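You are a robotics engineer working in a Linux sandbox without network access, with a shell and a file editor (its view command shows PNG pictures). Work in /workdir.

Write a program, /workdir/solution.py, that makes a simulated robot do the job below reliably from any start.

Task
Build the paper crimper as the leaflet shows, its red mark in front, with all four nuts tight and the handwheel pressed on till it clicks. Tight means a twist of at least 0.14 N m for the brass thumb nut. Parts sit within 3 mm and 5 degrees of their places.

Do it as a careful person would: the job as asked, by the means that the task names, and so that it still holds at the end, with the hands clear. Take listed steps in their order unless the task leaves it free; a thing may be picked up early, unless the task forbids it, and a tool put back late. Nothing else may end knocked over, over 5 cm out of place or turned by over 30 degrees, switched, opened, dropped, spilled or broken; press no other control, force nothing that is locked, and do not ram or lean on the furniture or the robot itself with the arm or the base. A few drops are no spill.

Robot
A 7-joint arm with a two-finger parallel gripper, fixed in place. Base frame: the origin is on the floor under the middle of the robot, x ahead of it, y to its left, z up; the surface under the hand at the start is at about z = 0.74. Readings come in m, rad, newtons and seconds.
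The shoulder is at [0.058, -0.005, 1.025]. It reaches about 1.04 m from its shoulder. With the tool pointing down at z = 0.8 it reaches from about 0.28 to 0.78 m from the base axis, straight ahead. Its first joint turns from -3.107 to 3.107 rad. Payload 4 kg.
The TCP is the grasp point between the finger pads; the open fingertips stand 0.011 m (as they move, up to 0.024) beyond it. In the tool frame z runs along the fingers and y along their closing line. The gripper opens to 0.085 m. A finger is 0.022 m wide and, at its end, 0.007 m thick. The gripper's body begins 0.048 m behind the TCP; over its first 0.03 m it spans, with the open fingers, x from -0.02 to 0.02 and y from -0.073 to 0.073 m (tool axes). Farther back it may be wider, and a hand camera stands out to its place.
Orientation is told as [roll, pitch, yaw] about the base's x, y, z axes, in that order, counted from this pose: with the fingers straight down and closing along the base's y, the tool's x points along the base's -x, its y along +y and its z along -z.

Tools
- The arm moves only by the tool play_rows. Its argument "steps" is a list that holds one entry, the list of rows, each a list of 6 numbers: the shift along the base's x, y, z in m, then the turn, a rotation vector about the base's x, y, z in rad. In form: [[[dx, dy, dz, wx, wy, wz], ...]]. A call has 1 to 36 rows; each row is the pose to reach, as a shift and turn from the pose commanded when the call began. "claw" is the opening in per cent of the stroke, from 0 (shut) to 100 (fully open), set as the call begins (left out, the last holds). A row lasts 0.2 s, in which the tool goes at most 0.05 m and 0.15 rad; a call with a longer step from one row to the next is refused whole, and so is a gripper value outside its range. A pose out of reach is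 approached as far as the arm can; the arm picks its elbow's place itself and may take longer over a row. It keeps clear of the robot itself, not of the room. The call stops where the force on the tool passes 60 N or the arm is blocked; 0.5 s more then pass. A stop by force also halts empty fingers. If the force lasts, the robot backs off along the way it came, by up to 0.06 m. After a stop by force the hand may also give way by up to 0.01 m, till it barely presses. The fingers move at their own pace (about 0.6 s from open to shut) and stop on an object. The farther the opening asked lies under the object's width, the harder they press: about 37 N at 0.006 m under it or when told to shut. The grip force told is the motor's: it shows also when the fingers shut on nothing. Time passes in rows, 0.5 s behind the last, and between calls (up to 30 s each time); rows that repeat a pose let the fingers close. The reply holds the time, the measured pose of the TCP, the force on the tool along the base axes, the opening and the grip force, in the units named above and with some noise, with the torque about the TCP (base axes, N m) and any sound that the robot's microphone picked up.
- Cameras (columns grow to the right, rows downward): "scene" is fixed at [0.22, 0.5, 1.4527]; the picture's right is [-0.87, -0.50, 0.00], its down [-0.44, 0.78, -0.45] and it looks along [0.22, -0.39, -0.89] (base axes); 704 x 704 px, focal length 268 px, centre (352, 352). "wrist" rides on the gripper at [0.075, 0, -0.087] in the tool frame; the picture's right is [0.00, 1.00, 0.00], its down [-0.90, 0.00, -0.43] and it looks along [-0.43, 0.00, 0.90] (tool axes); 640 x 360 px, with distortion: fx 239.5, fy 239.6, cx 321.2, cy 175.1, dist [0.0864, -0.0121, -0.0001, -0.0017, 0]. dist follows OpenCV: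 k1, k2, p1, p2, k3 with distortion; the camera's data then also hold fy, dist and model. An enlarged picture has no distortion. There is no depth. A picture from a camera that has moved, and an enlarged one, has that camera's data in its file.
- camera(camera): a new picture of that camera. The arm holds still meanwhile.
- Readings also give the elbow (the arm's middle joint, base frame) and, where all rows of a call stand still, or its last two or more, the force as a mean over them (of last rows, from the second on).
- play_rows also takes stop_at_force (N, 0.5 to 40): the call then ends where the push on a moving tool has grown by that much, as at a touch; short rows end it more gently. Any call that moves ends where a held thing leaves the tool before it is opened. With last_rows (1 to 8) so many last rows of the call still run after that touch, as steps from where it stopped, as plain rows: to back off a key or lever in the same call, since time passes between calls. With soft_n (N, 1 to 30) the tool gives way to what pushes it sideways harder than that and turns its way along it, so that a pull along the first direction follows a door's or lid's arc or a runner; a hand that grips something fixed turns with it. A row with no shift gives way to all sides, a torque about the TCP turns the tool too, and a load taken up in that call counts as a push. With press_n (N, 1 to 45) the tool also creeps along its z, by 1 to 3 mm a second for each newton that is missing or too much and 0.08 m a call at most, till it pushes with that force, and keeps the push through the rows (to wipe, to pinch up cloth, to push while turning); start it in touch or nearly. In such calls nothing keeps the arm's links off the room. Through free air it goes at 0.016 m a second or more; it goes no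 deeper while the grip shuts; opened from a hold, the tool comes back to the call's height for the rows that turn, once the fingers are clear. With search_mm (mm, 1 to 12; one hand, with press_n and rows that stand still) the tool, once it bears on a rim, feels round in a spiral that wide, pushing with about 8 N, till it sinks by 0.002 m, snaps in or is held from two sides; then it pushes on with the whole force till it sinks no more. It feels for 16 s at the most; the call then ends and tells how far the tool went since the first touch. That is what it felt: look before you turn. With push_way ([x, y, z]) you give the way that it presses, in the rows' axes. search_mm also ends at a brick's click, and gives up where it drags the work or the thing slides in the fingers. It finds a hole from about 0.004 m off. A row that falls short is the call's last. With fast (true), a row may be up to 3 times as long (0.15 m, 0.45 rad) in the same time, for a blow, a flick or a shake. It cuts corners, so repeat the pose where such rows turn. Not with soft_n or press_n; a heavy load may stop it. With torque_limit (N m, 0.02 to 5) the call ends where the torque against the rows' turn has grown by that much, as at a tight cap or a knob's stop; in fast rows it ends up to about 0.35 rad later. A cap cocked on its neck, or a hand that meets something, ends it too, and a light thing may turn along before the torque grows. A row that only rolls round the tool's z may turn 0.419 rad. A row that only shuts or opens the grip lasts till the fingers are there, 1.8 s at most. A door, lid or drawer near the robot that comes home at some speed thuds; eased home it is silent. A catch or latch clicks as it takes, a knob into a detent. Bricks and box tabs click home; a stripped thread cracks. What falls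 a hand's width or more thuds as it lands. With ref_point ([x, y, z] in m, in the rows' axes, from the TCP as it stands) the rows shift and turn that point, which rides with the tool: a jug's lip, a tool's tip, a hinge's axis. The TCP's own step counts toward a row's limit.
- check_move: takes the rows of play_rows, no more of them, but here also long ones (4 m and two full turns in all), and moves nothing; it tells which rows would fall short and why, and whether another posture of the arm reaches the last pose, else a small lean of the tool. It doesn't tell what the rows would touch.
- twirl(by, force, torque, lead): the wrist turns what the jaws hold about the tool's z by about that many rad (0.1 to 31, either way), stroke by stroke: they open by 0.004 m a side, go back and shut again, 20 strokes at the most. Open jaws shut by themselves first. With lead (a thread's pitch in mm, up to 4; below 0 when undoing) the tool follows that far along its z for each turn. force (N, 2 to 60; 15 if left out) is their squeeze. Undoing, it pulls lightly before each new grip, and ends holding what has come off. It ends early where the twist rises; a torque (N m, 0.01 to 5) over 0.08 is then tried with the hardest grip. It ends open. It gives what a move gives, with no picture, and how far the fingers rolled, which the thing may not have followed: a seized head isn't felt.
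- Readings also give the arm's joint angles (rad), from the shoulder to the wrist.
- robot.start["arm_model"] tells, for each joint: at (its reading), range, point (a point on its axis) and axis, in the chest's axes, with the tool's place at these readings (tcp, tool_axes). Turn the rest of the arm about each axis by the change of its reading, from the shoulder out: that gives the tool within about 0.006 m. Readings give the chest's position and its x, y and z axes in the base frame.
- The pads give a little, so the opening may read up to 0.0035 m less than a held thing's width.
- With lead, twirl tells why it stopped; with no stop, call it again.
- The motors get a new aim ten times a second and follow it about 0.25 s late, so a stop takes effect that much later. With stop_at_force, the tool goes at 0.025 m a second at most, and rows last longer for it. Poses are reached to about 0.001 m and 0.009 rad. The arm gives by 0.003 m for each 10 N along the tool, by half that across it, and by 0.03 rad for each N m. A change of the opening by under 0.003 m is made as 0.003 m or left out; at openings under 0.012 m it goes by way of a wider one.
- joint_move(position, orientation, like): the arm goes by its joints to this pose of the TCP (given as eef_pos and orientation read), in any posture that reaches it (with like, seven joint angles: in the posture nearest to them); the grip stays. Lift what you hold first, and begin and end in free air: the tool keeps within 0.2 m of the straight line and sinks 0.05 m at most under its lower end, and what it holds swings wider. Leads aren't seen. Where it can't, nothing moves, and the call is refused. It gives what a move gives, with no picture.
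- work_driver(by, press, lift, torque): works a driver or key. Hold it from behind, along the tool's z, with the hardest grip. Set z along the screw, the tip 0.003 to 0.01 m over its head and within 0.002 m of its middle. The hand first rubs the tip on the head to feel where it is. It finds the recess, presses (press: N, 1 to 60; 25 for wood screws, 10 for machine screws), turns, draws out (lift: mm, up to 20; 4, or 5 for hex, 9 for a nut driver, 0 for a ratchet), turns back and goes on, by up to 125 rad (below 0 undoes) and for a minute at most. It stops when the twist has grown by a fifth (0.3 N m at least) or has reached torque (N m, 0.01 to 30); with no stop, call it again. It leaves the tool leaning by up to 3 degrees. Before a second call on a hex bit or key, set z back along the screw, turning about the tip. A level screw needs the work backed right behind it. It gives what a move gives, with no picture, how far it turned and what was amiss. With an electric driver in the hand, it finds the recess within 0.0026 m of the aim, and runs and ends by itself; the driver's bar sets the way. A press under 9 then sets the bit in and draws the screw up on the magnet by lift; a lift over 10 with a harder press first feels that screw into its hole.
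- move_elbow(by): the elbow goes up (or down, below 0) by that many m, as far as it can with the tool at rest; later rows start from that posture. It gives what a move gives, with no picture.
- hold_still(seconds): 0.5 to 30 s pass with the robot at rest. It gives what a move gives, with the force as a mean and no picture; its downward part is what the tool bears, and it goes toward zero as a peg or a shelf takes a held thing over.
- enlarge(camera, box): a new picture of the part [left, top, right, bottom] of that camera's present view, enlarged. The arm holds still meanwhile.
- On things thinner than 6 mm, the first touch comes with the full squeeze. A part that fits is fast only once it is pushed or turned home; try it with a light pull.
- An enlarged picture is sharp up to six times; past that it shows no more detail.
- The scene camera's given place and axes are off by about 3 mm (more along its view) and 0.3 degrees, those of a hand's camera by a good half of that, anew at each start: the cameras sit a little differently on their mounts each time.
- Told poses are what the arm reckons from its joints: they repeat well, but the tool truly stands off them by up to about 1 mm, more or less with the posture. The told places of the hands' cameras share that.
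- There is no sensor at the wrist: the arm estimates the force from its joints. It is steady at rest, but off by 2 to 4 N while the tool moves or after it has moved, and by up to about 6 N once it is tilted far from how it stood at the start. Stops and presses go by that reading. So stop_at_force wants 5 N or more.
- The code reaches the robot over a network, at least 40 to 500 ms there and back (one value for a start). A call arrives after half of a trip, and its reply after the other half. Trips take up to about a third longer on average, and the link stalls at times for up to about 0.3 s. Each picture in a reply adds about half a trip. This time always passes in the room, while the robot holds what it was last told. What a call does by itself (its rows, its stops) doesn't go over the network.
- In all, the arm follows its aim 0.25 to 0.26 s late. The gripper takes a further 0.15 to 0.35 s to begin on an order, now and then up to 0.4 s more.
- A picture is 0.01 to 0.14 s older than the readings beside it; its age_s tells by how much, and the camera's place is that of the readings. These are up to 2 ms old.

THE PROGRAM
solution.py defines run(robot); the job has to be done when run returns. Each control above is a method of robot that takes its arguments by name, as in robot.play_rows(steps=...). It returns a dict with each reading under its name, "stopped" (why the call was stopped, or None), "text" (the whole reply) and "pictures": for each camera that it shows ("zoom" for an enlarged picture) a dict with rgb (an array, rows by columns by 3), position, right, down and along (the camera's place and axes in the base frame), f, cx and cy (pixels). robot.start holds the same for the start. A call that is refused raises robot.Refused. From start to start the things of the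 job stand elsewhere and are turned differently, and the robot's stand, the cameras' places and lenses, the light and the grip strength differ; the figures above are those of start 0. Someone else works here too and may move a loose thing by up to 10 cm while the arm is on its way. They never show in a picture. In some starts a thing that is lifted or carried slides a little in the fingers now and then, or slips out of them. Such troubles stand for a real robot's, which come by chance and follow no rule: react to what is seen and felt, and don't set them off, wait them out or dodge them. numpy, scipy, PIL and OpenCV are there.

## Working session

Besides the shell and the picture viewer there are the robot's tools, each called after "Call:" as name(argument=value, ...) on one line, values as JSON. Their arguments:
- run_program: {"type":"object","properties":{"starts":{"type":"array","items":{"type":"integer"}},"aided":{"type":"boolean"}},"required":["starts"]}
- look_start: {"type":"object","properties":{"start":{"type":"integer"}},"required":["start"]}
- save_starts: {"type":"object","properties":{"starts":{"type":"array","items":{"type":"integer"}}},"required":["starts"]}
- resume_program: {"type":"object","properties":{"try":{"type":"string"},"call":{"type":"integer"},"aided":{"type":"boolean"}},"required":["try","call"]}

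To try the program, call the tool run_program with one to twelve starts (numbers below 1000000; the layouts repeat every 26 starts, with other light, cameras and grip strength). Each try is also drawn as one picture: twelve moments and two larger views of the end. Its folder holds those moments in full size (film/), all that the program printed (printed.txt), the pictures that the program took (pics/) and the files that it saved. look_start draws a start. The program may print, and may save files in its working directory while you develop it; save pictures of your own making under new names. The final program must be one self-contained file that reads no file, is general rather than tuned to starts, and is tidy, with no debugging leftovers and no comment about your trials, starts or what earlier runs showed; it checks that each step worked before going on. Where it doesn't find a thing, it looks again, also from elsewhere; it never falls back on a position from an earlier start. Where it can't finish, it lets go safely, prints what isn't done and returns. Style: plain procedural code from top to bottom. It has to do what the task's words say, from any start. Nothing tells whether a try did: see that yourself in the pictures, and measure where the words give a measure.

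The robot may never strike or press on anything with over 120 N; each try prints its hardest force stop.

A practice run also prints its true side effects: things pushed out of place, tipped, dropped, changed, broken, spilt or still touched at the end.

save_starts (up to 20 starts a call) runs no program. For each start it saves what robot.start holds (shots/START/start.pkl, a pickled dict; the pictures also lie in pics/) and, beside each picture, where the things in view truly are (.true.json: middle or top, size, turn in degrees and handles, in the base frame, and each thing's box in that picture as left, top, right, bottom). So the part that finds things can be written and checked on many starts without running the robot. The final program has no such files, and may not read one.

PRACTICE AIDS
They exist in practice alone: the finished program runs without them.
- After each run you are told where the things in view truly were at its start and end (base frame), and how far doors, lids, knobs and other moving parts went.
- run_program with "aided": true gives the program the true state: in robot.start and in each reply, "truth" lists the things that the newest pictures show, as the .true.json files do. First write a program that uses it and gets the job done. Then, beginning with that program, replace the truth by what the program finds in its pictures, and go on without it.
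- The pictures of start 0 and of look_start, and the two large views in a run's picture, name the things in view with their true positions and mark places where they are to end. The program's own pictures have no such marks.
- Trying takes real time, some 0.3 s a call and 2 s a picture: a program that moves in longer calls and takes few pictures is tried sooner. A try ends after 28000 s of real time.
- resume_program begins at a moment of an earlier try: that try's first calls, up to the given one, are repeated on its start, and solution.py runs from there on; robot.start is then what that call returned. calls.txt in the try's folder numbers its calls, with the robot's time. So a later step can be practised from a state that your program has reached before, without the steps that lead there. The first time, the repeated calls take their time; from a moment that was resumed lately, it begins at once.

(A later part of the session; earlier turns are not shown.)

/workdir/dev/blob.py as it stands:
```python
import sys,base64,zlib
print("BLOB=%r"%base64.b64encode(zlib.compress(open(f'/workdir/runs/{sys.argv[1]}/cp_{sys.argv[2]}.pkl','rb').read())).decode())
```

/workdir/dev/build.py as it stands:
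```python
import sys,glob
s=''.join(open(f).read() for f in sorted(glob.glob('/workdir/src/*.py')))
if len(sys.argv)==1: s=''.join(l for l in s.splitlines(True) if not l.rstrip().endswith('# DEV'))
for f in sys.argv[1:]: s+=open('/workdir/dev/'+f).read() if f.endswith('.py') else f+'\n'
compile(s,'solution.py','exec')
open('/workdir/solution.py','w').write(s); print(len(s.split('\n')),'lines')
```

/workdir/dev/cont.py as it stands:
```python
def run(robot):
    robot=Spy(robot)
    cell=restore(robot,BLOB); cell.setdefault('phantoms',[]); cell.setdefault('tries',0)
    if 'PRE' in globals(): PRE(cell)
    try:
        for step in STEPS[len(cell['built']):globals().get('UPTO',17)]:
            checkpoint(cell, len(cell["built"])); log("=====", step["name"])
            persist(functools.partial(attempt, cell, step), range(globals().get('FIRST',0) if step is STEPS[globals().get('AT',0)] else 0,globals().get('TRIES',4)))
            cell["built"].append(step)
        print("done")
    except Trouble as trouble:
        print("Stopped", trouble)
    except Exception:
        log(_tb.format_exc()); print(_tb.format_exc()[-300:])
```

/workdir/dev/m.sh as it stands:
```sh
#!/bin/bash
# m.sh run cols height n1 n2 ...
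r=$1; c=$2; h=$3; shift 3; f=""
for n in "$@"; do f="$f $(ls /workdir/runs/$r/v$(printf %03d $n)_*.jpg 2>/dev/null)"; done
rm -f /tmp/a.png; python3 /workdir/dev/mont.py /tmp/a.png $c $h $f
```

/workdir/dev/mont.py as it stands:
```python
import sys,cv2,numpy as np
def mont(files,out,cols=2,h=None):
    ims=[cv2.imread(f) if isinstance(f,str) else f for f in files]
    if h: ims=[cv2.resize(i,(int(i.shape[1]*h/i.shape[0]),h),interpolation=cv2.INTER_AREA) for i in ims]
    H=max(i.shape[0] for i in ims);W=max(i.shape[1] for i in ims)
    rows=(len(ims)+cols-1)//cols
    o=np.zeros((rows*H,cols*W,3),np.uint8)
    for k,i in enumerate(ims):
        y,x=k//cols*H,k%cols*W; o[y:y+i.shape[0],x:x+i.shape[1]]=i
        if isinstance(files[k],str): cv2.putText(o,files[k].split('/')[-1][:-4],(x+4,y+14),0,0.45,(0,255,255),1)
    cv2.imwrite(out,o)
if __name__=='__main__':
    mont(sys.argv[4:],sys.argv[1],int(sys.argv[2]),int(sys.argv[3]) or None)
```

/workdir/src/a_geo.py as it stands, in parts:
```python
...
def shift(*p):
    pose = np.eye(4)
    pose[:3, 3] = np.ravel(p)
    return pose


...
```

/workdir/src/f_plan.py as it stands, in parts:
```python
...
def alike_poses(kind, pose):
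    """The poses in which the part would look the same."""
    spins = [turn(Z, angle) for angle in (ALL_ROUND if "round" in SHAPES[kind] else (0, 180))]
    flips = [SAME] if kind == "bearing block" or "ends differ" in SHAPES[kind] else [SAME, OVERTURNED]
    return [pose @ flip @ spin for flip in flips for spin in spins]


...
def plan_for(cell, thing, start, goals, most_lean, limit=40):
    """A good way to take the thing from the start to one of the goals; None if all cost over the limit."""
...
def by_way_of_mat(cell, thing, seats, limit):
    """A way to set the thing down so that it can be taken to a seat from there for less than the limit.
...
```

```bash
cd /workdir && grep -E "v[0-9]+ |plan|TROUBLE|guide peg|left " runs/022_start20/log.txt | cut -c1-200 | tail -n +7; dev/m.sh 022_start20 3 240 7 8 9 10 11 12 13 14 15 16 17 18
```

```text
[    58] v006 check [('guide peg', '[358.25 399.25 809.92] rpy [  0.    0.  -44.9]')] 0.00 left 0.0 off [-0.06 -0.02  0.01  0.01  0.    0.  ] [ 0.  -0.1 -0.1 -0.1 -0.1]
[    89]     guide peg [319.41 153.45 758.49] rpy [ -6.7   3.1 -45.1] 0.52
[   100] v007 look [('guide peg', '[314.3  151.78 746.06] rpy [-180.    -0.   -32.8]')] 0.52 moved [ -5.11  -1.66 -12.43]
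[   141] plan {'width': 14, 'cost': np.float64(19.675066850426933), 'gap': 14, 'release': 8, 'direct': False}
[   171] v008 look [('guide peg', '[314.23 152.14 746.06] rpy [180.   -0.  -38.4]')] 0.51 moved [-0.07  0.36 -0.  ]
[   193] v009 grip [('guide peg', '[105.36 529.81 778.95] rpy [-110.6  -73.8  -70. ]')] 0.58 #6 change [-0.18  0.03 -1.12  0.01 -5.8  -0.01]
[   213] v010 look [('guide peg', '[105.76 530.79 754.11] rpy [-180.    90.   179.7]')] 0.76 moved [ 1.26  1.04 -3.88]
[   230] plan {'width': 14, 'cost': np.float64(19.34269872374258), 'gap': 14, 'release': 8, 'direct': False}
[   249] v011 look [('guide peg', '[104.91 531.14 754.8 ] rpy [ 0.  87.6 -0.6]')] 0.74 moved [-0.85  0.35  0.7 ]
[   270] v012 grip [('guide peg', '[105.81 529.76 785.6 ] rpy [-0.1  5.3 -0.1]')] 0.79 #6 change [-0.52  0.01  0.53  0.03  5.38 -0.04]
[   290] v013 look [('guide peg', '[104.7  529.81 766.26] rpy [0.  0.  3.5]')] 0.91 moved [-0.36  0.09 -0.48]
[   290] plan {'width': 14, 'cost': np.float64(4.030533516605072), 'gap': 14, 'release': 8, 'direct': True}
[   296] v014 look [('guide peg', '[104.49 529.88 766.81] rpy [2.2 1.2 3.7]')] 0.90 moved [-0.21  0.07  0.55]
[   312] v015 base [('base', '[359.48 460.17 761.9 ] rpy [  0.   0. -45.]')] 0.33 change [-0.18  0.09 -0.01  0.   -0.   -0.03]
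[   314] v016 anchor [('feed table', '[328.08 429.57 782.39] rpy [  0.   0. -45.]')] 0.75 change [-0.3   0.53 -0.01  0.   -0.    0.02]
[   317] v017 grip [('guide peg', '[357.87 399.94 885.05] rpy [  -1.2   -0.3 -120.1]')] 0.65 #5 change [-0.7   0.03 -0.82 -0.01 -1.34 -0.  ]
[   321] v018 grip [('guide peg', '[357.57 400.51 832.19] rpy [  -0.8   -0.4 -119.7]')] 0.72 #2 change [ 0.15  0.01 -0.19 -0.01 -0.66 -0.  ]
[   340] left 0.19579972212152086 [0.17 0.06 0.2 ] [0.5 0.3 2.4]
[   346] v019 check [('guide peg', '[357.92 400.22 809.78] rpy [ -0.1  -0.3 -45. ]')] 0.80 left -0.1 off [-0.17  0.87 -0.12 -0.3  -0.1  -0.01] [ 0.8   0.58  0.02 -0.   -0.02]
```

View /tmp/a.png

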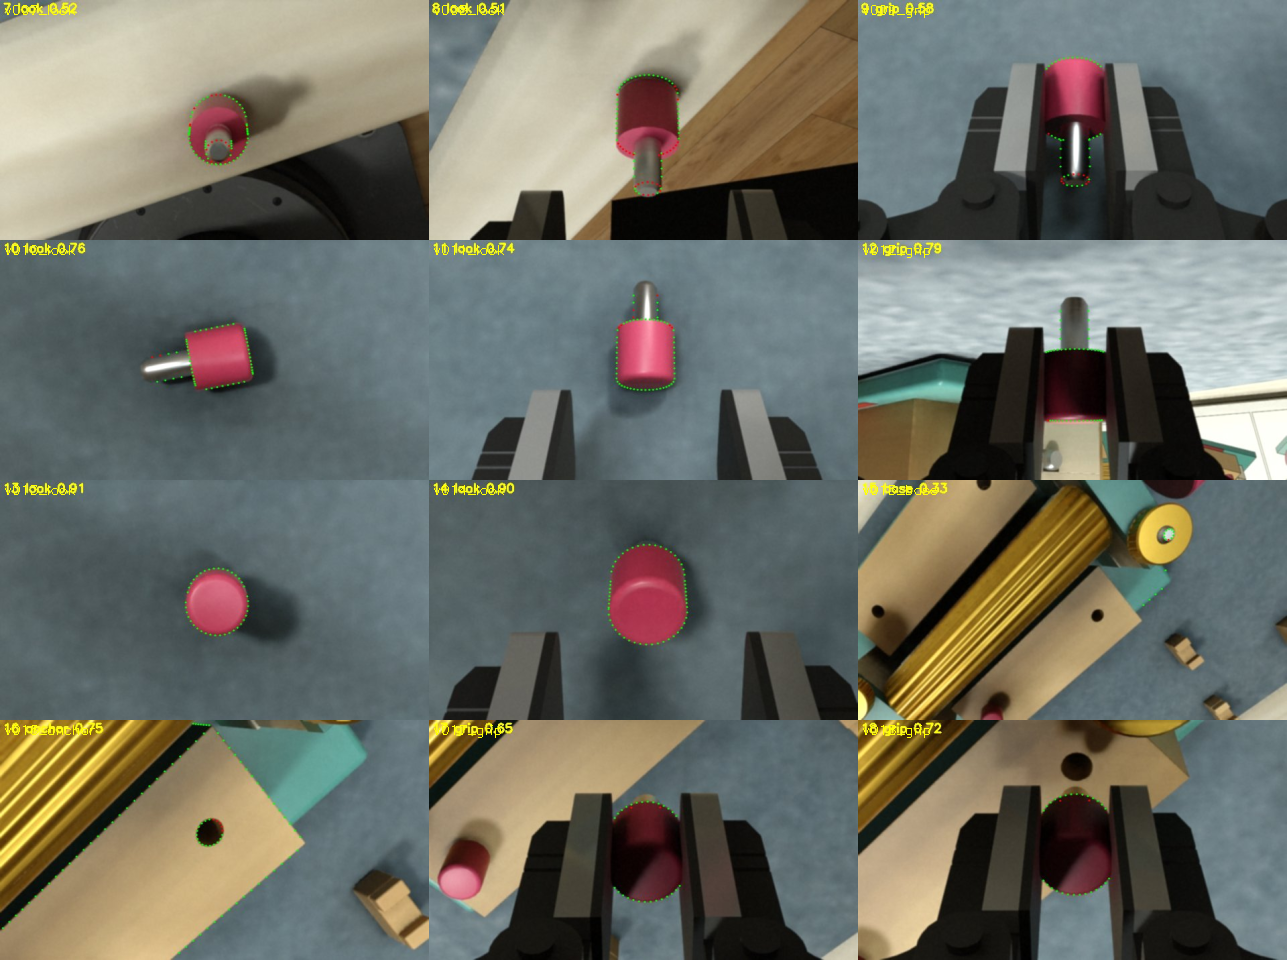

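```bash
cd /workdir && cat > dev/e15.py <<'EOF'
def choose_plan(cell, step, thing):
    seats = alike_poses(step["kind"], shift(step["short"] * Z) @ cell["base"] @ step["pose"])
    direct = plan_for(cell, thing, thing["pose"], seats, 3)
    detour = None
    if not direct:
        detour = by_way_of_mat(cell, thing, seats, 36)
    return dict(detour or direct, direct=not detour) if detour or direct else None
def PRE(cell):
    cell['loose']=[t for t in cell['loose'] if t['kind']!='guide peg']+[dict(kind='guide peg',pose=shift(319.4,153.4,758.5),score=.5)]
EOF
python3 dev/build.py spy.py show.py "$(python3 dev/blob.py 020_start20 16)" cont.py e15.py
```

```text
1809 lines
```

Call:
resume_program(try="020_start20", call=473)

```text
start 20: the program ran to its end; ended at 1827 s after 44 calls; force stops 0; side effects: none; picture: runs/023_start20/film.png
truly, at the start (base frame, m): crimper base middle [0.359, 0.459, 0.798], turned -45.0 degrees; bearing block middle [0.173, 0.598, 0.764], turned -124.0 degrees; bearing block middle [0.289, 0.595, 0.764], turned 177.0 degrees; bearing block middle [0.232, 0.69, 0.764], turned -99.0 degrees; bearing block middle [0.173, 0.739, 0.764], turned 127.0 degrees; silver fluted roller middle [0.271, 0.37, 0.765], turned 45.0 degrees; gold fluted roller middle [0.231, 0.32, 0.765], turned 45.0 degrees; feed table middle [0.07, 0.663, 0.768], turned -9.0 degrees; paper guide peg middle [0.315, 0.151, 0.753], turned -135.0 degrees; bearing cap middle [0.649, 0.324, 0.744], turned -135.0 degrees; feed table middle [0.162, 0.49, 0.768], turned -136.0 degrees; paper guide peg middle [0.413, 0.299, 0.761], turned 88.0 degrees; bearing cap middle [0.48, 0.365, 0.752], turned -88.0 degrees; brass thumb nut middle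 [0.565, 0.312, 0.753], turned -45.0 degrees; brass thumb nut middle [0.601, 0.276, 0.753], turned -45.0 degrees; brass thumb nut middle [0.523, 0.269, 0.753], turned -45.0 degrees
truly, at the end (base frame, m): crimper base middle [0.36, 0.46, 0.798], turned -45.0 degrees; bearing block middle [0.306, 0.513, 0.81], turned 135.0 degrees; bearing block middle [0.413, 0.407, 0.81], turned 135.0 degrees; bearing block middle [0.306, 0.513, 0.778], turned -45.0 degrees; bearing block middle [0.413, 0.407, 0.778], turned 135.0 degrees; silver fluted roller middle [0.36, 0.459, 0.788], turned 45.0 degrees; gold fluted roller middle [0.367, 0.452, 0.82], turned 45.0 degrees; feed table middle [0.39, 0.491, 0.782], turned -45.0 degrees; paper guide peg middle [0.359, 0.399, 0.804], turned -76.0 degrees; bearing cap middle [0.306, 0.513, 0.83], turned -45.0 degrees; feed table middle [0.329, 0.429, 0.782], turned -45.0 degrees; paper guide peg middle [0.299, 0.458, 0.804], turned 94.0 degrees; bearing cap middle [0.413, 0.407, 0.83], turned -45.0 degrees; brass thumb nut middle [0.323, 0.53, 0.839], turned -72.0 degrees; brass thumb nut middle [0.289, 0.496, 0.839], turned -26.0 degrees; brass thumb nut middle [0.396, 0.39, 0.839], turned -71.0 degrees
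done
```

```bash
cd /workdir && grep -E "v[0-9]+ |plan|TROUBLE|guide peg|left " runs/023_start20/log.txt | cut -c1-200
```

```text
[     4] v001 look [('guide peg', '[314.48 151.63 746.06] rpy [180.   -0.    3.5]')] 0.55 moved [ -4.92  -1.77 -12.44]
[    30] plan {'width': 14, 'cost': np.float64(19.67903504981039), 'gap': 14, 'release': 8, 'direct': False}
[    48] v002 look [('guide peg', '[314.53 151.89 746.06] rpy [180.  -0.  -9.]')] 0.50 moved [ 0.05  0.25 -0.  ]
[    64] v003 grip [('guide peg', '[104.99 530.   777.94] rpy [108.2 -74.1  72.4]')] 0.59 #4 change [-0.68  0.   -0.78  0.06 -4.75 -0.03]
[    79] v004 look [('guide peg', '[106.29 529.85 757.22] rpy [-180.    88.1 -179.8]')] 0.84 moved [ 0.5   0.28 -1.3 ]
[   130] plan {'width': 14, 'cost': np.float64(19.918443859066866), 'gap': 14, 'release': 8, 'direct': True}
[   151] v005 look [('guide peg', '[105.85 529.42 755.67] rpy [-0.  88.8  0.2]')] 0.74 moved [-0.44 -0.43 -1.55]
[   167] v006 base [('base', '[359.66 459.63 762.24] rpy [  0.   -0.  -44.8]')] 0.28 change [-0.01 -0.65  0.16  0.   -0.   -0.05]
[   168] v007 anchor [('feed table', '[328.48 428.47 782.74] rpy [  0.   -0.  -44.9]')] 0.32 change [-0.15  0.03 -0.    0.   -0.   -0.03]
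[   170] v008 grip [('guide peg', '[357.9  398.64 885.02] rpy [ -0.1   2.1 -14.8]')] 0.79 #6 change [ 0.02  0.03  0.19  0.    2.23 -0.  ]
[   175] v009 grip [('guide peg', '[358.38 398.7  831.65] rpy [ -0.2  -0.4 -15. ]')] 0.78 #0 change [-0.04 -0.05 -0.09  0.03 -0.76 -0.03]
[   190] left 2.2865329558345877 [-0.57  0.41  2.29] [ 0.2  0.2 -0.2]
[   197] v010 check [('guide peg', '[358.62 398.97 809.92] rpy [  0.2  -0.  -44.9]')] 0.80 left -0.3 off [ 0.22  0.15 -0.32  0.1  -0.12 -0.  ] [ 0.8   0.02 -0.04 -0.06 -0.01]
```

```bash
cd /workdir && python3 dev/build.py spy.py show.py && df -h /workdir | tail -1 && du -sh runs
```

```text
1785 lines
/dev/vda        252G  9.0G   73G  12% /
7.2G	runs
```

Call:
run_program(starts=[104,105,106,107,110,112,113,114,116,118,122,129])

```text
start 104: the program ran to its end; ended at 1608 s after 502 calls; force stops 0; side effects: none; picture: runs/024_start104/film.png
truly, at the start (base frame, m): crimper base middle [0.51, 0.336, 0.798], turned 145.0 degrees; bearing block middle [0.146, 0.441, 0.764], turned -162.0 degrees; bearing block middle [0.283, 0.604, 0.764], turned -102.0 degrees; bearing block middle [0.339, 0.53, 0.764], turned -45.0 degrees; bearing block middle [0.226, 0.533, 0.764], turned 138.0 degrees; silver fluted roller middle [0.399, 0.236, 0.765], turned 45.0 degrees; gold fluted roller middle [0.358, 0.186, 0.765], turned 45.0 degrees; feed table middle [0.289, 0.438, 0.768], turned -45.0 degrees; paper guide peg middle [0.494, 0.121, 0.761], turned 48.0 degrees; bearing cap middle [0.561, 0.179, 0.752], turned -65.0 degrees; feed table middle [0.231, 0.333, 0.768], turned 63.0 degrees; paper guide peg middle [0.545, 0.052, 0.761], turned -92.0 degrees; bearing cap middle [0.8, 0.149, 0.751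], turned 134.0 degrees; brass thumb nut middle [0.692, 0.176, 0.753], turned -45.0 degrees; brass thumb nut middle [0.728, 0.141, 0.753], turned -45.0 degrees; brass thumb nut middle [0.634, 0.131, 0.753], turned -5.0 degrees
truly, at the end (base frame, m): crimper base middle [0.51, 0.336, 0.798], turned 145.0 degrees; bearing block middle [0.572, 0.293, 0.778], turned 146.0 degrees; bearing block middle [0.573, 0.293, 0.81], turned -34.0 degrees; bearing block middle [0.448, 0.379, 0.81], turned -34.0 degrees; bearing block middle [0.448, 0.378, 0.778], turned 146.0 degrees; silver fluted roller middle [0.51, 0.336, 0.788], turned 56.0 degrees; gold fluted roller middle [0.502, 0.343, 0.82], turned -124.0 degrees; feed table middle [0.535, 0.372, 0.782], turned 146.0 degrees; paper guide peg middle [0.501, 0.396, 0.804], turned 14.0 degrees; bearing cap middle [0.448, 0.379, 0.83], turned -34.0 degrees; feed table middle [0.486, 0.299, 0.782], turned -35.0 degrees; paper guide peg middle [0.57, 0.349, 0.804], turned 16.0 degrees; bearing cap middle [0.572, 0.293, 0.83], turned 146.0 degrees; brass thumb nut middle [0.462, 0.398, 0.839], turned -15.0 degrees; brass thumb nut middle [0.435, 0.358, 0.839], turned -113.0 degrees; brass thumb nut middle [0.558, 0.273, 0.839], turned -113.0 degrees
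The paper crimper is built.

start 105: the program ran to its end; ended at 1662 s after 497 calls; force stops 0; side effects: none; picture: runs/024_start105/film.png
truly, at the start (base frame, m): crimper base middle [0.426, 0.454, 0.798], turned -43.0 degrees; bearing block middle [0.334, 0.622, 0.764], turned 139.0 degrees; bearing block middle [0.274, 0.65, 0.764], turned -78.0 degrees; bearing block middle [0.153, 0.672, 0.764], turned -35.0 degrees; bearing block middle [0.227, 0.49, 0.764], turned 180.0 degrees; silver fluted roller middle [0.341, 0.362, 0.765], turned 47.0 degrees; gold fluted roller middle [0.303, 0.31, 0.765], turned 47.0 degrees; feed table middle [0.226, 0.58, 0.768], turned 137.0 degrees; paper guide peg middle [0.454, 0.291, 0.761], turned 92.0 degrees; bearing cap middle [0.441, 0.148, 0.751], turned 135.0 degrees; feed table middle [0.138, 0.509, 0.768], turned 60.0 degrees; paper guide peg middle [0.516, 0.114, 0.761], turned 50.0 degrees; bearing cap middle [0.591, 0.385, 0.752], turned 30.0 degrees; brass thumb nut middle [0.637, 0.313, 0.753], turned -43.0 degrees; brass thumb nut middle [0.673, 0.279, 0.753], turned -43.0 degrees; brass thumb nut middle [0.607, 0.272, 0.753], turned 61.0 degrees
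truly, at the end (base frame, m): crimper base middle [0.426, 0.454, 0.798], turned -43.0 degrees; bearing block middle [0.482, 0.403, 0.81], turned 137.0 degrees; bearing block middle [0.482, 0.403, 0.778], turned -43.0 degrees; bearing block middle [0.371, 0.505, 0.778], turned -43.0 degrees; bearing block middle [0.371, 0.505, 0.81], turned 137.0 degrees; silver fluted roller middle [0.426, 0.454, 0.788], turned 47.0 degrees; gold fluted roller middle [0.434, 0.446, 0.82], turned 47.0 degrees; feed table middle [0.456, 0.486, 0.782], turned 137.0 degrees; paper guide peg middle [0.427, 0.393, 0.804], turned 119.0 degrees; bearing cap middle [0.481, 0.403, 0.83], turned 137.0 degrees; feed table middle [0.396, 0.421, 0.782], turned 137.0 degrees; paper guide peg middle [0.365, 0.45, 0.804], turned 52.0 degrees; bearing cap middle [0.371, 0.505, 0.83], turned 137.0 degrees; brass thumb nut middle [0.387, 0.522, 0.839], turned -62.0 degrees; brass thumb nut middle [0.355, 0.487, 0.839], turned -57.0 degrees; brass thumb nut middle [0.497, 0.42, 0.839], turned 37.0 degrees
The paper crimper is built.

start 106: the program ran to its end; ended at 1709 s after 513 calls; force stops 0; side effects: none; picture: runs/024_start106/film.png
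truly, at the start (base frame, m): crimper base middle [0.378, 0.505, 0.798], turned -44.0 degrees; bearing block middle [0.19, 0.499, 0.764], turned 136.0 degrees; bearing block middle [0.179, 0.607, 0.764], turned 1.0 degrees; bearing block middle [0.264, 0.752, 0.762], turned -50.0 degrees; bearing block middle [0.099, 0.708, 0.764], turned 67.0 degrees; silver fluted roller middle [0.292, 0.414, 0.765], turned 46.0 degrees; gold fluted roller middle [0.253, 0.363, 0.765], turned 46.0 degrees; feed table middle [0.178, 0.792, 0.768], turned -17.0 degrees; paper guide peg middle [0.388, 0.294, 0.761], turned -27.0 degrees; bearing cap middle [0.691, 0.329, 0.752], turned -73.0 degrees; feed table middle [0.119, 0.551, 0.768], turned -44.0 degrees; paper guide peg middle [0.392, 0.205, 0.761], turned -116.0 degrees; bearing cap middle [0.433, 0.355, 0.752], turned -175.0 degrees; brass thumb nut middle [0.587, 0.362, 0.753], turned -44.0 degrees; brass thumb nut middle [0.623, 0.327, 0.753], turned -44.0 degrees; brass thumb nut middle [0.546, 0.318, 0.753], turned -44.0 degrees
truly, at the end (base frame, m): crimper base middle [0.378, 0.505, 0.798], turned -44.0 degrees; bearing block middle [0.324, 0.557, 0.81], turned 137.0 degrees; bearing block middle [0.324, 0.557, 0.778], turned -43.0 degrees; bearing block middle [0.434, 0.453, 0.81], turned 137.0 degrees; bearing block middle [0.434, 0.453, 0.778], turned -43.0 degrees; silver fluted roller middle [0.379, 0.505, 0.788], turned -133.0 degrees; gold fluted roller middle [0.387, 0.498, 0.82], turned 47.0 degrees; feed table middle [0.409, 0.537, 0.782], turned -43.0 degrees; paper guide peg middle [0.378, 0.445, 0.804], turned -31.0 degrees; bearing cap middle [0.324, 0.557, 0.83], turned -44.0 degrees; feed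 table middle [0.348, 0.474, 0.782], turned -44.0 degrees; paper guide peg middle [0.318, 0.503, 0.804], turned -121.0 degrees; bearing cap middle [0.433, 0.454, 0.83], turned 136.0 degrees; brass thumb nut middle [0.341, 0.574, 0.839], turned -74.0 degrees; brass thumb nut middle [0.308, 0.539, 0.839], turned -58.0 degrees; brass thumb nut middle [0.416, 0.436, 0.839], turned -57.0 degrees
The paper crimper is built.

start 107: the program ran to its end; ended at 1816 s after 569 calls; force stops 0; side effects: none; picture: runs/024_start107/film.png
truly, at the start (base frame, m): crimper base middle [0.346, 0.466, 0.798], turned -45.0 degrees; bearing block middle [0.239, 0.595, 0.764], turned -160.0 degrees; bearing block middle [0.098, 0.643, 0.764], turned 50.0 degrees; bearing block middle [0.197, 0.671, 0.764], turned -45.0 degrees; bearing block middle [0.15, 0.578, 0.764], turned -69.0 degrees; silver fluted roller middle [0.257, 0.377, 0.765], turned 45.0 degrees; gold fluted roller middle [0.217, 0.327, 0.765], turned 45.0 degrees; feed table middle [0.183, 0.511, 0.768], turned 45.0 degrees; paper guide peg middle [0.385, 0.197, 0.761], turned 48.0 degrees; bearing cap middle [0.55, 0.4, 0.749], turned -145.0 degrees; feed table middle [0.009, 0.542, 0.768], turned 53.0 degrees; paper guide peg middle [0.383, 0.33, 0.761], turned -149.0 degrees; bearing cap middle [0.346, 0.162, 0.751], turned 76.0 degrees; brass thumb nut middle [0.551, 0.317, 0.753], turned -45.0 degrees; brass thumb nut middle [0.586, 0.282, 0.753], turned -45.0 degrees; brass thumb nut middle [0.508, 0.275, 0.753], turned -45.0 degrees
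truly, at the end (base frame, m): crimper base middle [0.346, 0.466, 0.798], turned -45.0 degrees; bearing block middle [0.293, 0.52, 0.81], turned 135.0 degrees; bearing block middle [0.292, 0.52, 0.778], turned -45.0 degrees; bearing block middle [0.399, 0.414, 0.778], turned -45.0 degrees; bearing block middle [0.399, 0.414, 0.81], turned -45.0 degrees; silver fluted roller middle [0.345, 0.467, 0.788], turned 46.0 degrees; gold fluted roller middle [0.354, 0.459, 0.82], turned 45.0 degrees; feed table middle [0.377, 0.498, 0.782], turned 135.0 degrees; paper guide peg middle [0.344, 0.407, 0.804], turned 114.0 degrees; bearing cap middle [0.292, 0.52, 0.83], turned -45.0 degrees; feed table middle [0.315, 0.436, 0.782], turned 135.0 degrees; paper guide peg middle [0.285, 0.466, 0.804], turned 165.0 degrees; bearing cap middle [0.399, 0.414, 0.83], turned 135.0 degrees; brass thumb nut middle [0.31, 0.537, 0.839], turned -61.0 degrees; brass thumb nut middle [0.276, 0.503, 0.839], turned -60.0 degrees; brass thumb nut middle [0.416, 0.43, 0.839], turned 1.0 degrees
TROUBLE 6 the bearing block slipped out of the fingers
TROUBLE 13 the thumb nut is not where it was
The paper crimper is built.

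start 110: the program ran to its end; ended at 1947 s after 576 calls; force stops 0; side effects: none; picture: runs/024_start110/film.png
truly, at the start (base frame, m): crimper base middle [0.452, 0.36, 0.798], turned -45.0 degrees; bearing block middle [0.374, 0.494, 0.764], turned -45.0 degrees; bearing block middle [0.209, 0.313, 0.764], turned -174.0 degrees; bearing block middle [0.124, 0.48, 0.764], turned 166.0 degrees; bearing block middle [0.278, 0.655, 0.764], turned 165.0 degrees; silver fluted roller middle [0.363, 0.271, 0.765], turned 45.0 degrees; gold fluted roller middle [0.323, 0.221, 0.765], turned 45.0 degrees; feed table middle [0.254, 0.473, 0.768], turned -45.0 degrees; paper guide peg middle [0.488, 0.082, 0.761], turned 114.0 degrees; bearing cap middle [0.558, 0.252, 0.752], turned -20.0 degrees; feed table middle [0.203, 0.555, 0.768], turned -132.0 degrees; paper guide peg middle [0.546, 0.034, 0.761], turned 79.0 degrees; bearing cap middle [0.777, 0.176, 0.749], turned 112.0 degrees; brass thumb nut middle [0.657, 0.211, 0.753], turned -45.0 degrees; brass thumb nut middle [0.692, 0.176, 0.753], turned -45.0 degrees; brass thumb nut middle [0.614, 0.169, 0.753], turned -45.0 degrees
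truly, at the end (base frame, m): crimper base middle [0.452, 0.36, 0.798], turned -45.0 degrees; bearing block middle [0.399, 0.414, 0.778], turned -45.0 degrees; bearing block middle [0.505, 0.307, 0.81], turned 135.0 degrees; bearing block middle [0.399, 0.413, 0.81], turned 135.0 degrees; silver fluted roller middle [0.452, 0.361, 0.788], turned 45.0 degrees; gold fluted roller middle [0.459, 0.352, 0.82], turned 45.0 degrees; feed table middle [0.483, 0.39, 0.782], turned 135.0 degrees; paper guide peg middle [0.45, 0.299, 0.804], turned 163.0 degrees; bearing cap middle [0.399, 0.414, 0.83], turned 135.0 degrees; feed table middle [0.421, 0.328, 0.782], turned 135.0 degrees; paper guide peg middle [0.391, 0.357, 0.804], turned 91.0 degrees; bearing cap middle [0.505, 0.307, 0.83], turned 135.0 degrees; brass thumb nut middle [0.488, 0.29, 0.839], turned -57.0 degrees; brass thumb nut middle [0.416, 0.43, 0.839], turned -76.0 degrees; brass thumb nut middle [0.522, 0.324, 0.839], turned -68.0 degrees; brass thumb nut middle [0.382, 0.396, 0.839], turned -59.0 degrees
TROUBLE 3 the feed table is not where it was
TROUBLE 11 the thumb nut slipped out of the fingers
The paper crimper is built.

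start 112: the program ran to its end; ended at 1731 s after 528 calls; force stops 0; side effects: none; picture: runs/024_start112/film.png
truly, at the start (base frame, m): crimper base middle [0.418, 0.454, 0.798], turned -43.0 degrees; bearing block middle [0.214, 0.76, 0.763], turned -148.0 degrees; bearing block middle [0.302, 0.665, 0.764], turned 48.0 degrees; bearing block middle [0.181, 0.422, 0.764], turned 162.0 degrees; bearing block middle [0.164, 0.692, 0.764], turned 164.0 degrees; silver fluted roller middle [0.332, 0.363, 0.765], turned 47.0 degrees; gold fluted roller middle [0.294, 0.311, 0.765], turned 47.0 degrees; feed table middle [0.311, 0.557, 0.768], turned -133.0 degrees; paper guide peg middle [0.424, 0.217, 0.761], turned -174.0 degrees; bearing cap middle [0.728, 0.282, 0.752], turned -123.0 degrees; feed table middle [0.125, 0.52, 0.768], turned -44.0 degrees; paper guide peg middle [0.585, 0.344, 0.761], turned 77.0 degrees; bearing cap middle [0.47, 0.306, 0.752], turned -13.0 degrees; brass thumb nut middle [0.628, 0.313, 0.753], turned -43.0 degrees; brass thumb nut middle [0.664, 0.278, 0.753], turned -43.0 degrees; brass thumb nut middle [0.587, 0.269, 0.753], turned -43.0 degrees
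truly, at the end (base frame, m): crimper base middle [0.418, 0.454, 0.798], turned -43.0 degrees; bearing block middle [0.473, 0.403, 0.778], turned -43.0 degrees; bearing block middle [0.363, 0.505, 0.81], turned -43.0 degrees; bearing block middle [0.473, 0.403, 0.81], turned 137.0 degrees; bearing block middle [0.363, 0.506, 0.778], turned 137.0 degrees; silver fluted roller middle [0.419, 0.454, 0.788], turned 47.0 degrees; gold fluted roller middle [0.426, 0.446, 0.82], turned 47.0 degrees; feed table middle [0.387, 0.422, 0.782], turned -43.0 degrees; paper guide peg middle [0.418, 0.393, 0.804], turned -129.0 degrees; bearing cap middle [0.473, 0.403, 0.83], turned 137.0 degrees; feed table middle [0.447, 0.486, 0.782], turned -43.0 degrees; paper guide peg middle [0.357, 0.451, 0.804], turned 115.0 degrees; bearing cap middle [0.362, 0.505, 0.83], turned 137.0 degrees; brass thumb nut middle [0.456, 0.385, 0.839], turned -58.0 degrees; brass thumb nut middle [0.489, 0.42, 0.839], turned -56.0 degrees; brass thumb nut middle [0.379, 0.523, 0.839], turned -54.0 degrees
TROUBLE 4 the feed table is not where it was
The paper crimper is built.

start 113: the program ran to its end; ended at 1721 s after 529 calls; force stops 0; side effects: none; picture: runs/024_start113/film.png
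truly, at the start (base frame, m): crimper base middle [0.487, 0.395, 0.798], turned -45.0 degrees; bearing block middle [0.324, 0.485, 0.764], turned 156.0 degrees; bearing block middle [0.374, 0.565, 0.764], turned -45.0 degrees; bearing block middle [0.26, 0.514, 0.764], turned 103.0 degrees; bearing block middle [0.278, 0.697, 0.762], turned 29.0 degrees; silver fluted roller middle [0.399, 0.307, 0.765], turned 45.0 degrees; gold fluted roller middle [0.358, 0.257, 0.765], turned 45.0 degrees; feed table middle [0.177, 0.576, 0.768], turned 80.0 degrees; paper guide peg middle [0.528, 0.09, 0.761], turned -19.0 degrees; bearing cap middle [0.58, 0.267, 0.752], turned -126.0 degrees; feed table middle [0.17, 0.419, 0.768], turned 153.0 degrees; paper guide peg middle [0.476, 0.125, 0.761], turned 101.0 degrees; bearing cap middle [0.718, 0.279, 0.752], turned 60.0 degrees; brass thumb nut middle [0.692, 0.247, 0.753], turned -45.0 degrees; brass thumb nut middle [0.728, 0.211, 0.753], turned -45.0 degrees; brass thumb nut middle [0.65, 0.204, 0.753], turned -45.0 degrees
truly, at the end (base frame, m): crimper base middle [0.487, 0.395, 0.798], turned -45.0 degrees; bearing block middle [0.541, 0.342, 0.81], turned 135.0 degrees; bearing block middle [0.434, 0.448, 0.81], turned -45.0 degrees; bearing block middle [0.54, 0.343, 0.778], turned 135.0 degrees; bearing block middle [0.434, 0.449, 0.778], turned -45.0 degrees; silver fluted roller middle [0.487, 0.395, 0.788], turned 45.0 degrees; gold fluted roller middle [0.495, 0.387, 0.82], turned 45.0 degrees; feed table middle [0.455, 0.364, 0.782], turned -45.0 degrees; paper guide peg middle [0.425, 0.393, 0.804], turned 67.0 degrees; bearing cap middle [0.435, 0.448, 0.83], turned -45.0 degrees; feed table middle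 [0.518, 0.427, 0.782], turned -45.0 degrees; paper guide peg middle [0.484, 0.334, 0.804], turned 86.0 degrees; bearing cap middle [0.541, 0.342, 0.83], turned -45.0 degrees; brass thumb nut middle [0.557, 0.359, 0.839], turned -51.0 degrees; brass thumb nut middle [0.417, 0.431, 0.839], turned 5.0 degrees; brass thumb nut middle [0.451, 0.465, 0.839], turned -63.0 degrees
TROUBLE 9 the bearing cap slipped out of the fingers
The paper crimper is built.

start 114: the program ran to its end; ended at 1704 s after 520 calls; force stops 0; side effects: none; picture: runs/024_start114/film.png
truly, at the start (base frame, m): crimper base middle [0.487, 0.537, 0.798], turned -45.0 degrees; bearing block middle [0.4, 0.647, 0.764], turned -24.0 degrees; bearing block middle [0.26, 0.707, 0.764], turned 67.0 degrees; bearing block middle [0.204, 0.513, 0.763], turned -30.0 degrees; bearing block middle [0.173, 0.685, 0.764], turned 121.0 degrees; silver fluted roller middle [0.399, 0.448, 0.765], turned 45.0 degrees; gold fluted roller middle [0.358, 0.398, 0.765], turned 45.0 degrees; feed table middle [0.319, 0.8, 0.768], turned 128.0 degrees; paper guide peg middle [0.579, 0.422, 0.761], turned 63.0 degrees; bearing cap middle [0.452, 0.265, 0.749], turned -127.0 degrees; feed table middle [0.141, 0.605, 0.768], turned 134.0 degrees; paper guide peg middle [0.557, 0.269, 0.761], turned -58.0 degrees; bearing cap middle [0.531, 0.388, 0.752], turned 160.0 degrees; brass thumb nut middle [0.692, 0.388, 0.753], turned -45.0 degrees; brass thumb nut middle [0.728, 0.353, 0.753], turned -45.0 degrees; brass thumb nut middle [0.65, 0.346, 0.753], turned -45.0 degrees
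truly, at the end (base frame, m): crimper base middle [0.487, 0.537, 0.798], turned -45.0 degrees; bearing block middle [0.54, 0.484, 0.778], turned 135.0 degrees; bearing block middle [0.434, 0.59, 0.81], turned 135.0 degrees; bearing block middle [0.433, 0.59, 0.778], turned -45.0 degrees; bearing block middle [0.54, 0.484, 0.81], turned 135.0 degrees; gold fluted roller middle [0.495, 0.529, 0.82], turned 45.0 degrees; feed table middle [0.455, 0.506, 0.782], turned 135.0 degrees; paper guide peg middle [0.426, 0.536, 0.804], turned 162.0 degrees; bearing cap middle [0.434, 0.59, 0.83], turned 136.0 degrees; feed table middle [0.517, 0.568, 0.782], turned 135.0 degrees; paper guide peg middle [0.485, 0.477, 0.804], turned -101.0 degrees; bearing cap middle [0.54, 0.484, 0.83], turned -45.0 degrees; brass thumb nut middle [0.557, 0.501, 0.839], turned -54.0 degrees; brass thumb nut middle [0.523, 0.467, 0.839], turned -63.0 degrees; brass thumb nut middle [0.417, 0.573, 0.839], turned -57.0 degrees; brass thumb nut middle [0.451, 0.607, 0.839], turned 24.0 degrees
The paper crimper is built.

start 116: the program ran to its end; ended at 1637 s after 494 calls; force stops 0; side effects: none; picture: runs/024_start116/film.png
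truly, at the start (base frame, m): crimper base middle [0.486, 0.431, 0.798], turned -54.0 degrees; bearing block middle [0.141, 0.449, 0.764], turned -117.0 degrees; bearing block middle [0.371, 0.57, 0.764], turned -45.0 degrees; bearing block middle [0.208, 0.616, 0.764], turned 60.0 degrees; bearing block middle [0.34, 0.69, 0.762], turned 177.0 degrees; silver fluted roller middle [0.397, 0.312, 0.765], turned 45.0 degrees; gold fluted roller middle [0.356, 0.261, 0.765], turned 45.0 degrees; feed table middle [0.286, 0.513, 0.768], turned -45.0 degrees; paper guide peg middle [0.518, 0.244, 0.761], turned 159.0 degrees; bearing cap middle [0.76, 0.234, 0.752], turned -138.0 degrees; feed table middle [0.227, 0.453, 0.768], turned -45.0 degrees; paper guide peg middle [0.549, 0.268, 0.761], turned 107.0 degrees; bearing cap middle [0.518, 0.063, 0.751], turned 80.0 degrees; brass thumb nut middle [0.69, 0.252, 0.753], turned -45.0 degrees; brass thumb nut middle [0.726, 0.217, 0.753], turned -45.0 degrees; brass thumb nut middle [0.648, 0.21, 0.753], turned -45.0 degrees
truly, at the end (base frame, m): crimper base middle [0.486, 0.431, 0.798], turned -54.0 degrees; bearing block middle [0.442, 0.492, 0.81], turned 126.0 degrees; bearing block middle [0.442, 0.492, 0.778], turned -54.0 degrees; bearing block middle [0.53, 0.371, 0.81], turned -54.0 degrees; bearing block middle [0.529, 0.37, 0.778], turned 126.0 degrees; silver fluted roller middle [0.485, 0.431, 0.788], turned -144.0 degrees; gold fluted roller middle [0.492, 0.422, 0.82], turned 36.0 degrees; feed table middle [0.449, 0.406, 0.782], turned -54.0 degrees; paper guide peg middle [0.425, 0.439, 0.804], turned 157.0 degrees; bearing cap middle [0.529, 0.37, 0.83], turned -54.0 degrees; feed table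 middle [0.521, 0.457, 0.782], turned -54.0 degrees; paper guide peg middle [0.473, 0.371, 0.804], turned 44.0 degrees; bearing cap middle [0.442, 0.492, 0.83], turned 126.0 degrees; brass thumb nut middle [0.549, 0.384, 0.839], turned -69.0 degrees; brass thumb nut middle [0.51, 0.356, 0.839], turned -69.0 degrees; brass thumb nut middle [0.423, 0.478, 0.839], turned -36.0 degrees
The paper crimper is built.

start 118: the program ran to its end; ended at 1708 s after 538 calls; force stops 0; side effects: none; picture: runs/024_start118/film.png
truly, at the start (base frame, m): crimper base middle [0.487, 0.466, 0.798], turned -45.0 degrees; bearing block middle [0.156, 0.605, 0.764], turned 31.0 degrees; bearing block middle [0.283, 0.717, 0.764], turned 168.0 degrees; bearing block middle [0.225, 0.394, 0.748], turned 58.0 degrees; bearing block middle [0.223, 0.661, 0.764], turned 104.0 degrees; silver fluted roller middle [0.399, 0.377, 0.765], turned 45.0 degrees; gold fluted roller middle [0.358, 0.327, 0.765], turned 45.0 degrees; feed table middle [0.343, 0.593, 0.768], turned 63.0 degrees; paper guide peg middle [0.457, 0.202, 0.761], turned 101.0 degrees; bearing cap middle [0.592, 0.122, 0.752], turned -77.0 degrees; feed table middle [0.195, 0.477, 0.768], turned -134.0 degrees; paper guide peg middle [0.48, 0.284, 0.761], turned -155.0 degrees; bearing cap middle [0.669, 0.39, 0.752], turned -92.0 degrees; brass thumb nut middle [0.692, 0.317, 0.753], turned -45.0 degrees; brass thumb nut middle [0.728, 0.282, 0.753], turned -45.0 degrees; brass thumb nut middle [0.65, 0.275, 0.753], turned -45.0 degrees
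truly, at the end (base frame, m): crimper base middle [0.487, 0.466, 0.798], turned -45.0 degrees; bearing block middle [0.435, 0.519, 0.778], turned -45.0 degrees; bearing block middle [0.435, 0.519, 0.81], turned 135.0 degrees; bearing block middle [0.541, 0.413, 0.778], turned 135.0 degrees; bearing block middle [0.541, 0.413, 0.81], turned 135.0 degrees; silver fluted roller middle [0.488, 0.467, 0.788], turned 45.0 degrees; gold fluted roller middle [0.496, 0.459, 0.82], turned 45.0 degrees; feed table middle [0.456, 0.435, 0.782], turned 135.0 degrees; paper guide peg middle [0.427, 0.465, 0.804], turned 127.0 degrees; bearing cap middle [0.434, 0.52, 0.83], turned -45.0 degrees; feed table middle [0.519, 0.498, 0.782], turned -45.0 degrees; paper guide peg middle [0.486, 0.406, 0.804], turned 150.0 degrees; bearing cap middle [0.541, 0.413, 0.83], turned 135.0 degrees; brass thumb nut middle [0.417, 0.502, 0.839], turned -48.0 degrees; brass thumb nut middle [0.451, 0.536, 0.839], turned -50.0 degrees; brass thumb nut middle [0.557, 0.43, 0.839], turned -71.0 degrees
The paper crimper is built.

start 122: the program ran to its end; ended at 2622 s after 1000 calls; force stops 0; side effects: none; picture: runs/024_start122/film.png
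truly, at the start (base frame, m): crimper base middle [0.523, 0.431, 0.798], turned -45.0 degrees; bearing block middle [0.342, 0.446, 0.764], turned 48.0 degrees; bearing block middle [0.245, 0.374, 0.748], turned -122.0 degrees; bearing block middle [0.346, 0.746, 0.763], turned 164.0 degrees; bearing block middle [0.371, 0.655, 0.764], turned -76.0 degrees; silver fluted roller middle [0.434, 0.342, 0.765], turned 45.0 degrees; gold fluted roller middle [0.394, 0.292, 0.765], turned 45.0 degrees; feed table middle [0.364, 0.523, 0.768], turned 130.0 degrees; paper guide peg middle [0.295, 0.407, 0.761], turned -160.0 degrees; bearing cap middle [0.657, 0.353, 0.752], turned -45.0 degrees; feed table middle [0.194, 0.512, 0.768], turned -98.0 degrees; paper guide peg middle [0.528, 0.276, 0.761], turned 62.0 degrees; bearing cap middle [0.583, 0.306, 0.752], turned -55.0 degrees; brass thumb nut middle [0.728, 0.282, 0.753], turned -45.0 degrees; brass thumb nut middle [0.763, 0.247, 0.753], turned -45.0 degrees; brass thumb nut middle [0.685, 0.24, 0.753], turned -45.0 degrees
truly, at the end (base frame, m): crimper base middle [0.525, 0.43, 0.798], turned -46.0 degrees; bearing block middle [0.578, 0.376, 0.778], turned -46.0 degrees; bearing block middle [0.473, 0.484, 0.778], turned -46.0 degrees; bearing block middle [0.472, 0.483, 0.81], turned -46.0 degrees; bearing block middle [0.577, 0.375, 0.81], turned 134.0 degrees; silver fluted roller middle [0.526, 0.43, 0.788], turned 44.0 degrees; gold fluted roller middle [0.534, 0.423, 0.827], turned 31.0 degrees; feed table middle [0.494, 0.399, 0.782], turned -46.0 degrees; paper guide peg middle [0.297, 0.407, 0.761], turned -160.0 degrees; bearing cap middle [0.472, 0.484, 0.83], turned 134.0 degrees; feed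 table middle [0.557, 0.46, 0.782], turned 134.0 degrees; paper guide peg middle [0.53, 0.276, 0.761], turned 62.0 degrees; bearing cap middle [0.577, 0.376, 0.84], turned 134.0 degrees; brass thumb nut middle [0.729, 0.282, 0.753], turned -45.0 degrees; brass thumb nut middle [0.765, 0.247, 0.753], turned -45.0 degrees; brass thumb nut middle [0.687, 0.24, 0.753], turned -45.0 degrees
TROUBLE 3 the feed table is not where it was
TROUBLE 5 the bearing block slipped out of the fingers
TROUBLE 7 the gold roller is not in its place
TROUBLE 7 the gold roller did not go on
TROUBLE 9 the bearing cap slipped out of the fingers
TROUBLE 9 the right cap is not in its place
TROUBLE 9 the bearing cap is not where it was
TROUBLE 9 the right cap did not go on
TROUBLE 9 the bearing cap is not where it was
TROUBLE 9 the right cap did not go on
TROUBLE 9 the right cap did not go on
Stopped because the right cap did not go on. Not done: right cap, front left nut, rear left nut, front right nut, rear right nut, handwheel, left peg, right peg

start 129: the program ran to its end; ended at 1965 s after 583 calls; force stops 0; side effects: none; picture: runs/024_start129/film.png
truly, at the start (base frame, m): crimper base middle [0.464, 0.349, 0.798], turned -44.0 degrees; bearing block middle [0.41, 0.5, 0.764], turned -106.0 degrees; bearing block middle [0.136, 0.502, 0.764], turned 0.0 degrees; bearing block middle [0.344, 0.574, 0.764], turned -38.0 degrees; bearing block middle [0.241, 0.58, 0.764], turned 146.0 degrees; silver fluted roller middle [0.378, 0.258, 0.765], turned 46.0 degrees; gold fluted roller middle [0.338, 0.207, 0.765], turned 46.0 degrees; feed table middle [0.297, 0.454, 0.768], turned 115.0 degrees; paper guide peg middle [0.542, 0.259, 0.761], turned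 -58.0 degrees; bearing cap middle [0.641, 0.282, 0.752], turned 87.0 degrees; feed table middle [0.232, 0.398, 0.768], turned -46.0 degrees; paper guide peg middle [0.534, 0.179, 0.761], turned -141.0 degrees; bearing cap middle [0.509, 0.05, 0.752], turned -29.0 degrees; brass thumb nut middle [0.672, 0.205, 0.753], turned -44.0 degrees; brass thumb nut middle [0.709, 0.171, 0.753], turned -44.0 degrees; brass thumb nut middle [0.631, 0.162, 0.753], turned -44.0 degrees
truly, at the end (base frame, m): crimper base middle [0.464, 0.349, 0.798], turned -44.0 degrees; bearing block middle [0.518, 0.297, 0.81], turned -43.0 degrees; bearing block middle [0.41, 0.401, 0.81], turned 136.0 degrees; bearing block middle [0.41, 0.401, 0.778], turned -44.0 degrees; bearing block middle [0.519, 0.298, 0.778], turned 137.0 degrees; silver fluted roller middle [0.464, 0.35, 0.788], turned 46.0 degrees; gold fluted roller middle [0.472, 0.341, 0.82], turned -134.0 degrees; feed table middle [0.434, 0.317, 0.782], turned -44.0 degrees; paper guide peg middle [0.404, 0.346, 0.804], turned -95.0 degrees; bearing cap middle [0.41, 0.401, 0.83], turned 136.0 degrees; feed table middle [0.495, 0.381, 0.782], turned 136.0 degrees; paper guide peg middle [0.464, 0.288, 0.804], turned -96.0 degrees; bearing cap middle [0.518, 0.296, 0.83], turned -44.0 degrees; brass thumb nut middle [0.535, 0.315, 0.839], turned -60.0 degrees; brass thumb nut middle [0.502, 0.28, 0.839], turned -56.0 degrees; brass thumb nut middle [0.426, 0.418, 0.839], turned -63.0 degrees
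TROUBLE 0 the bearing block slipped out of the fingers
TROUBLE 4 the feed table slipped out of the fingers
The paper crimper is built.
```

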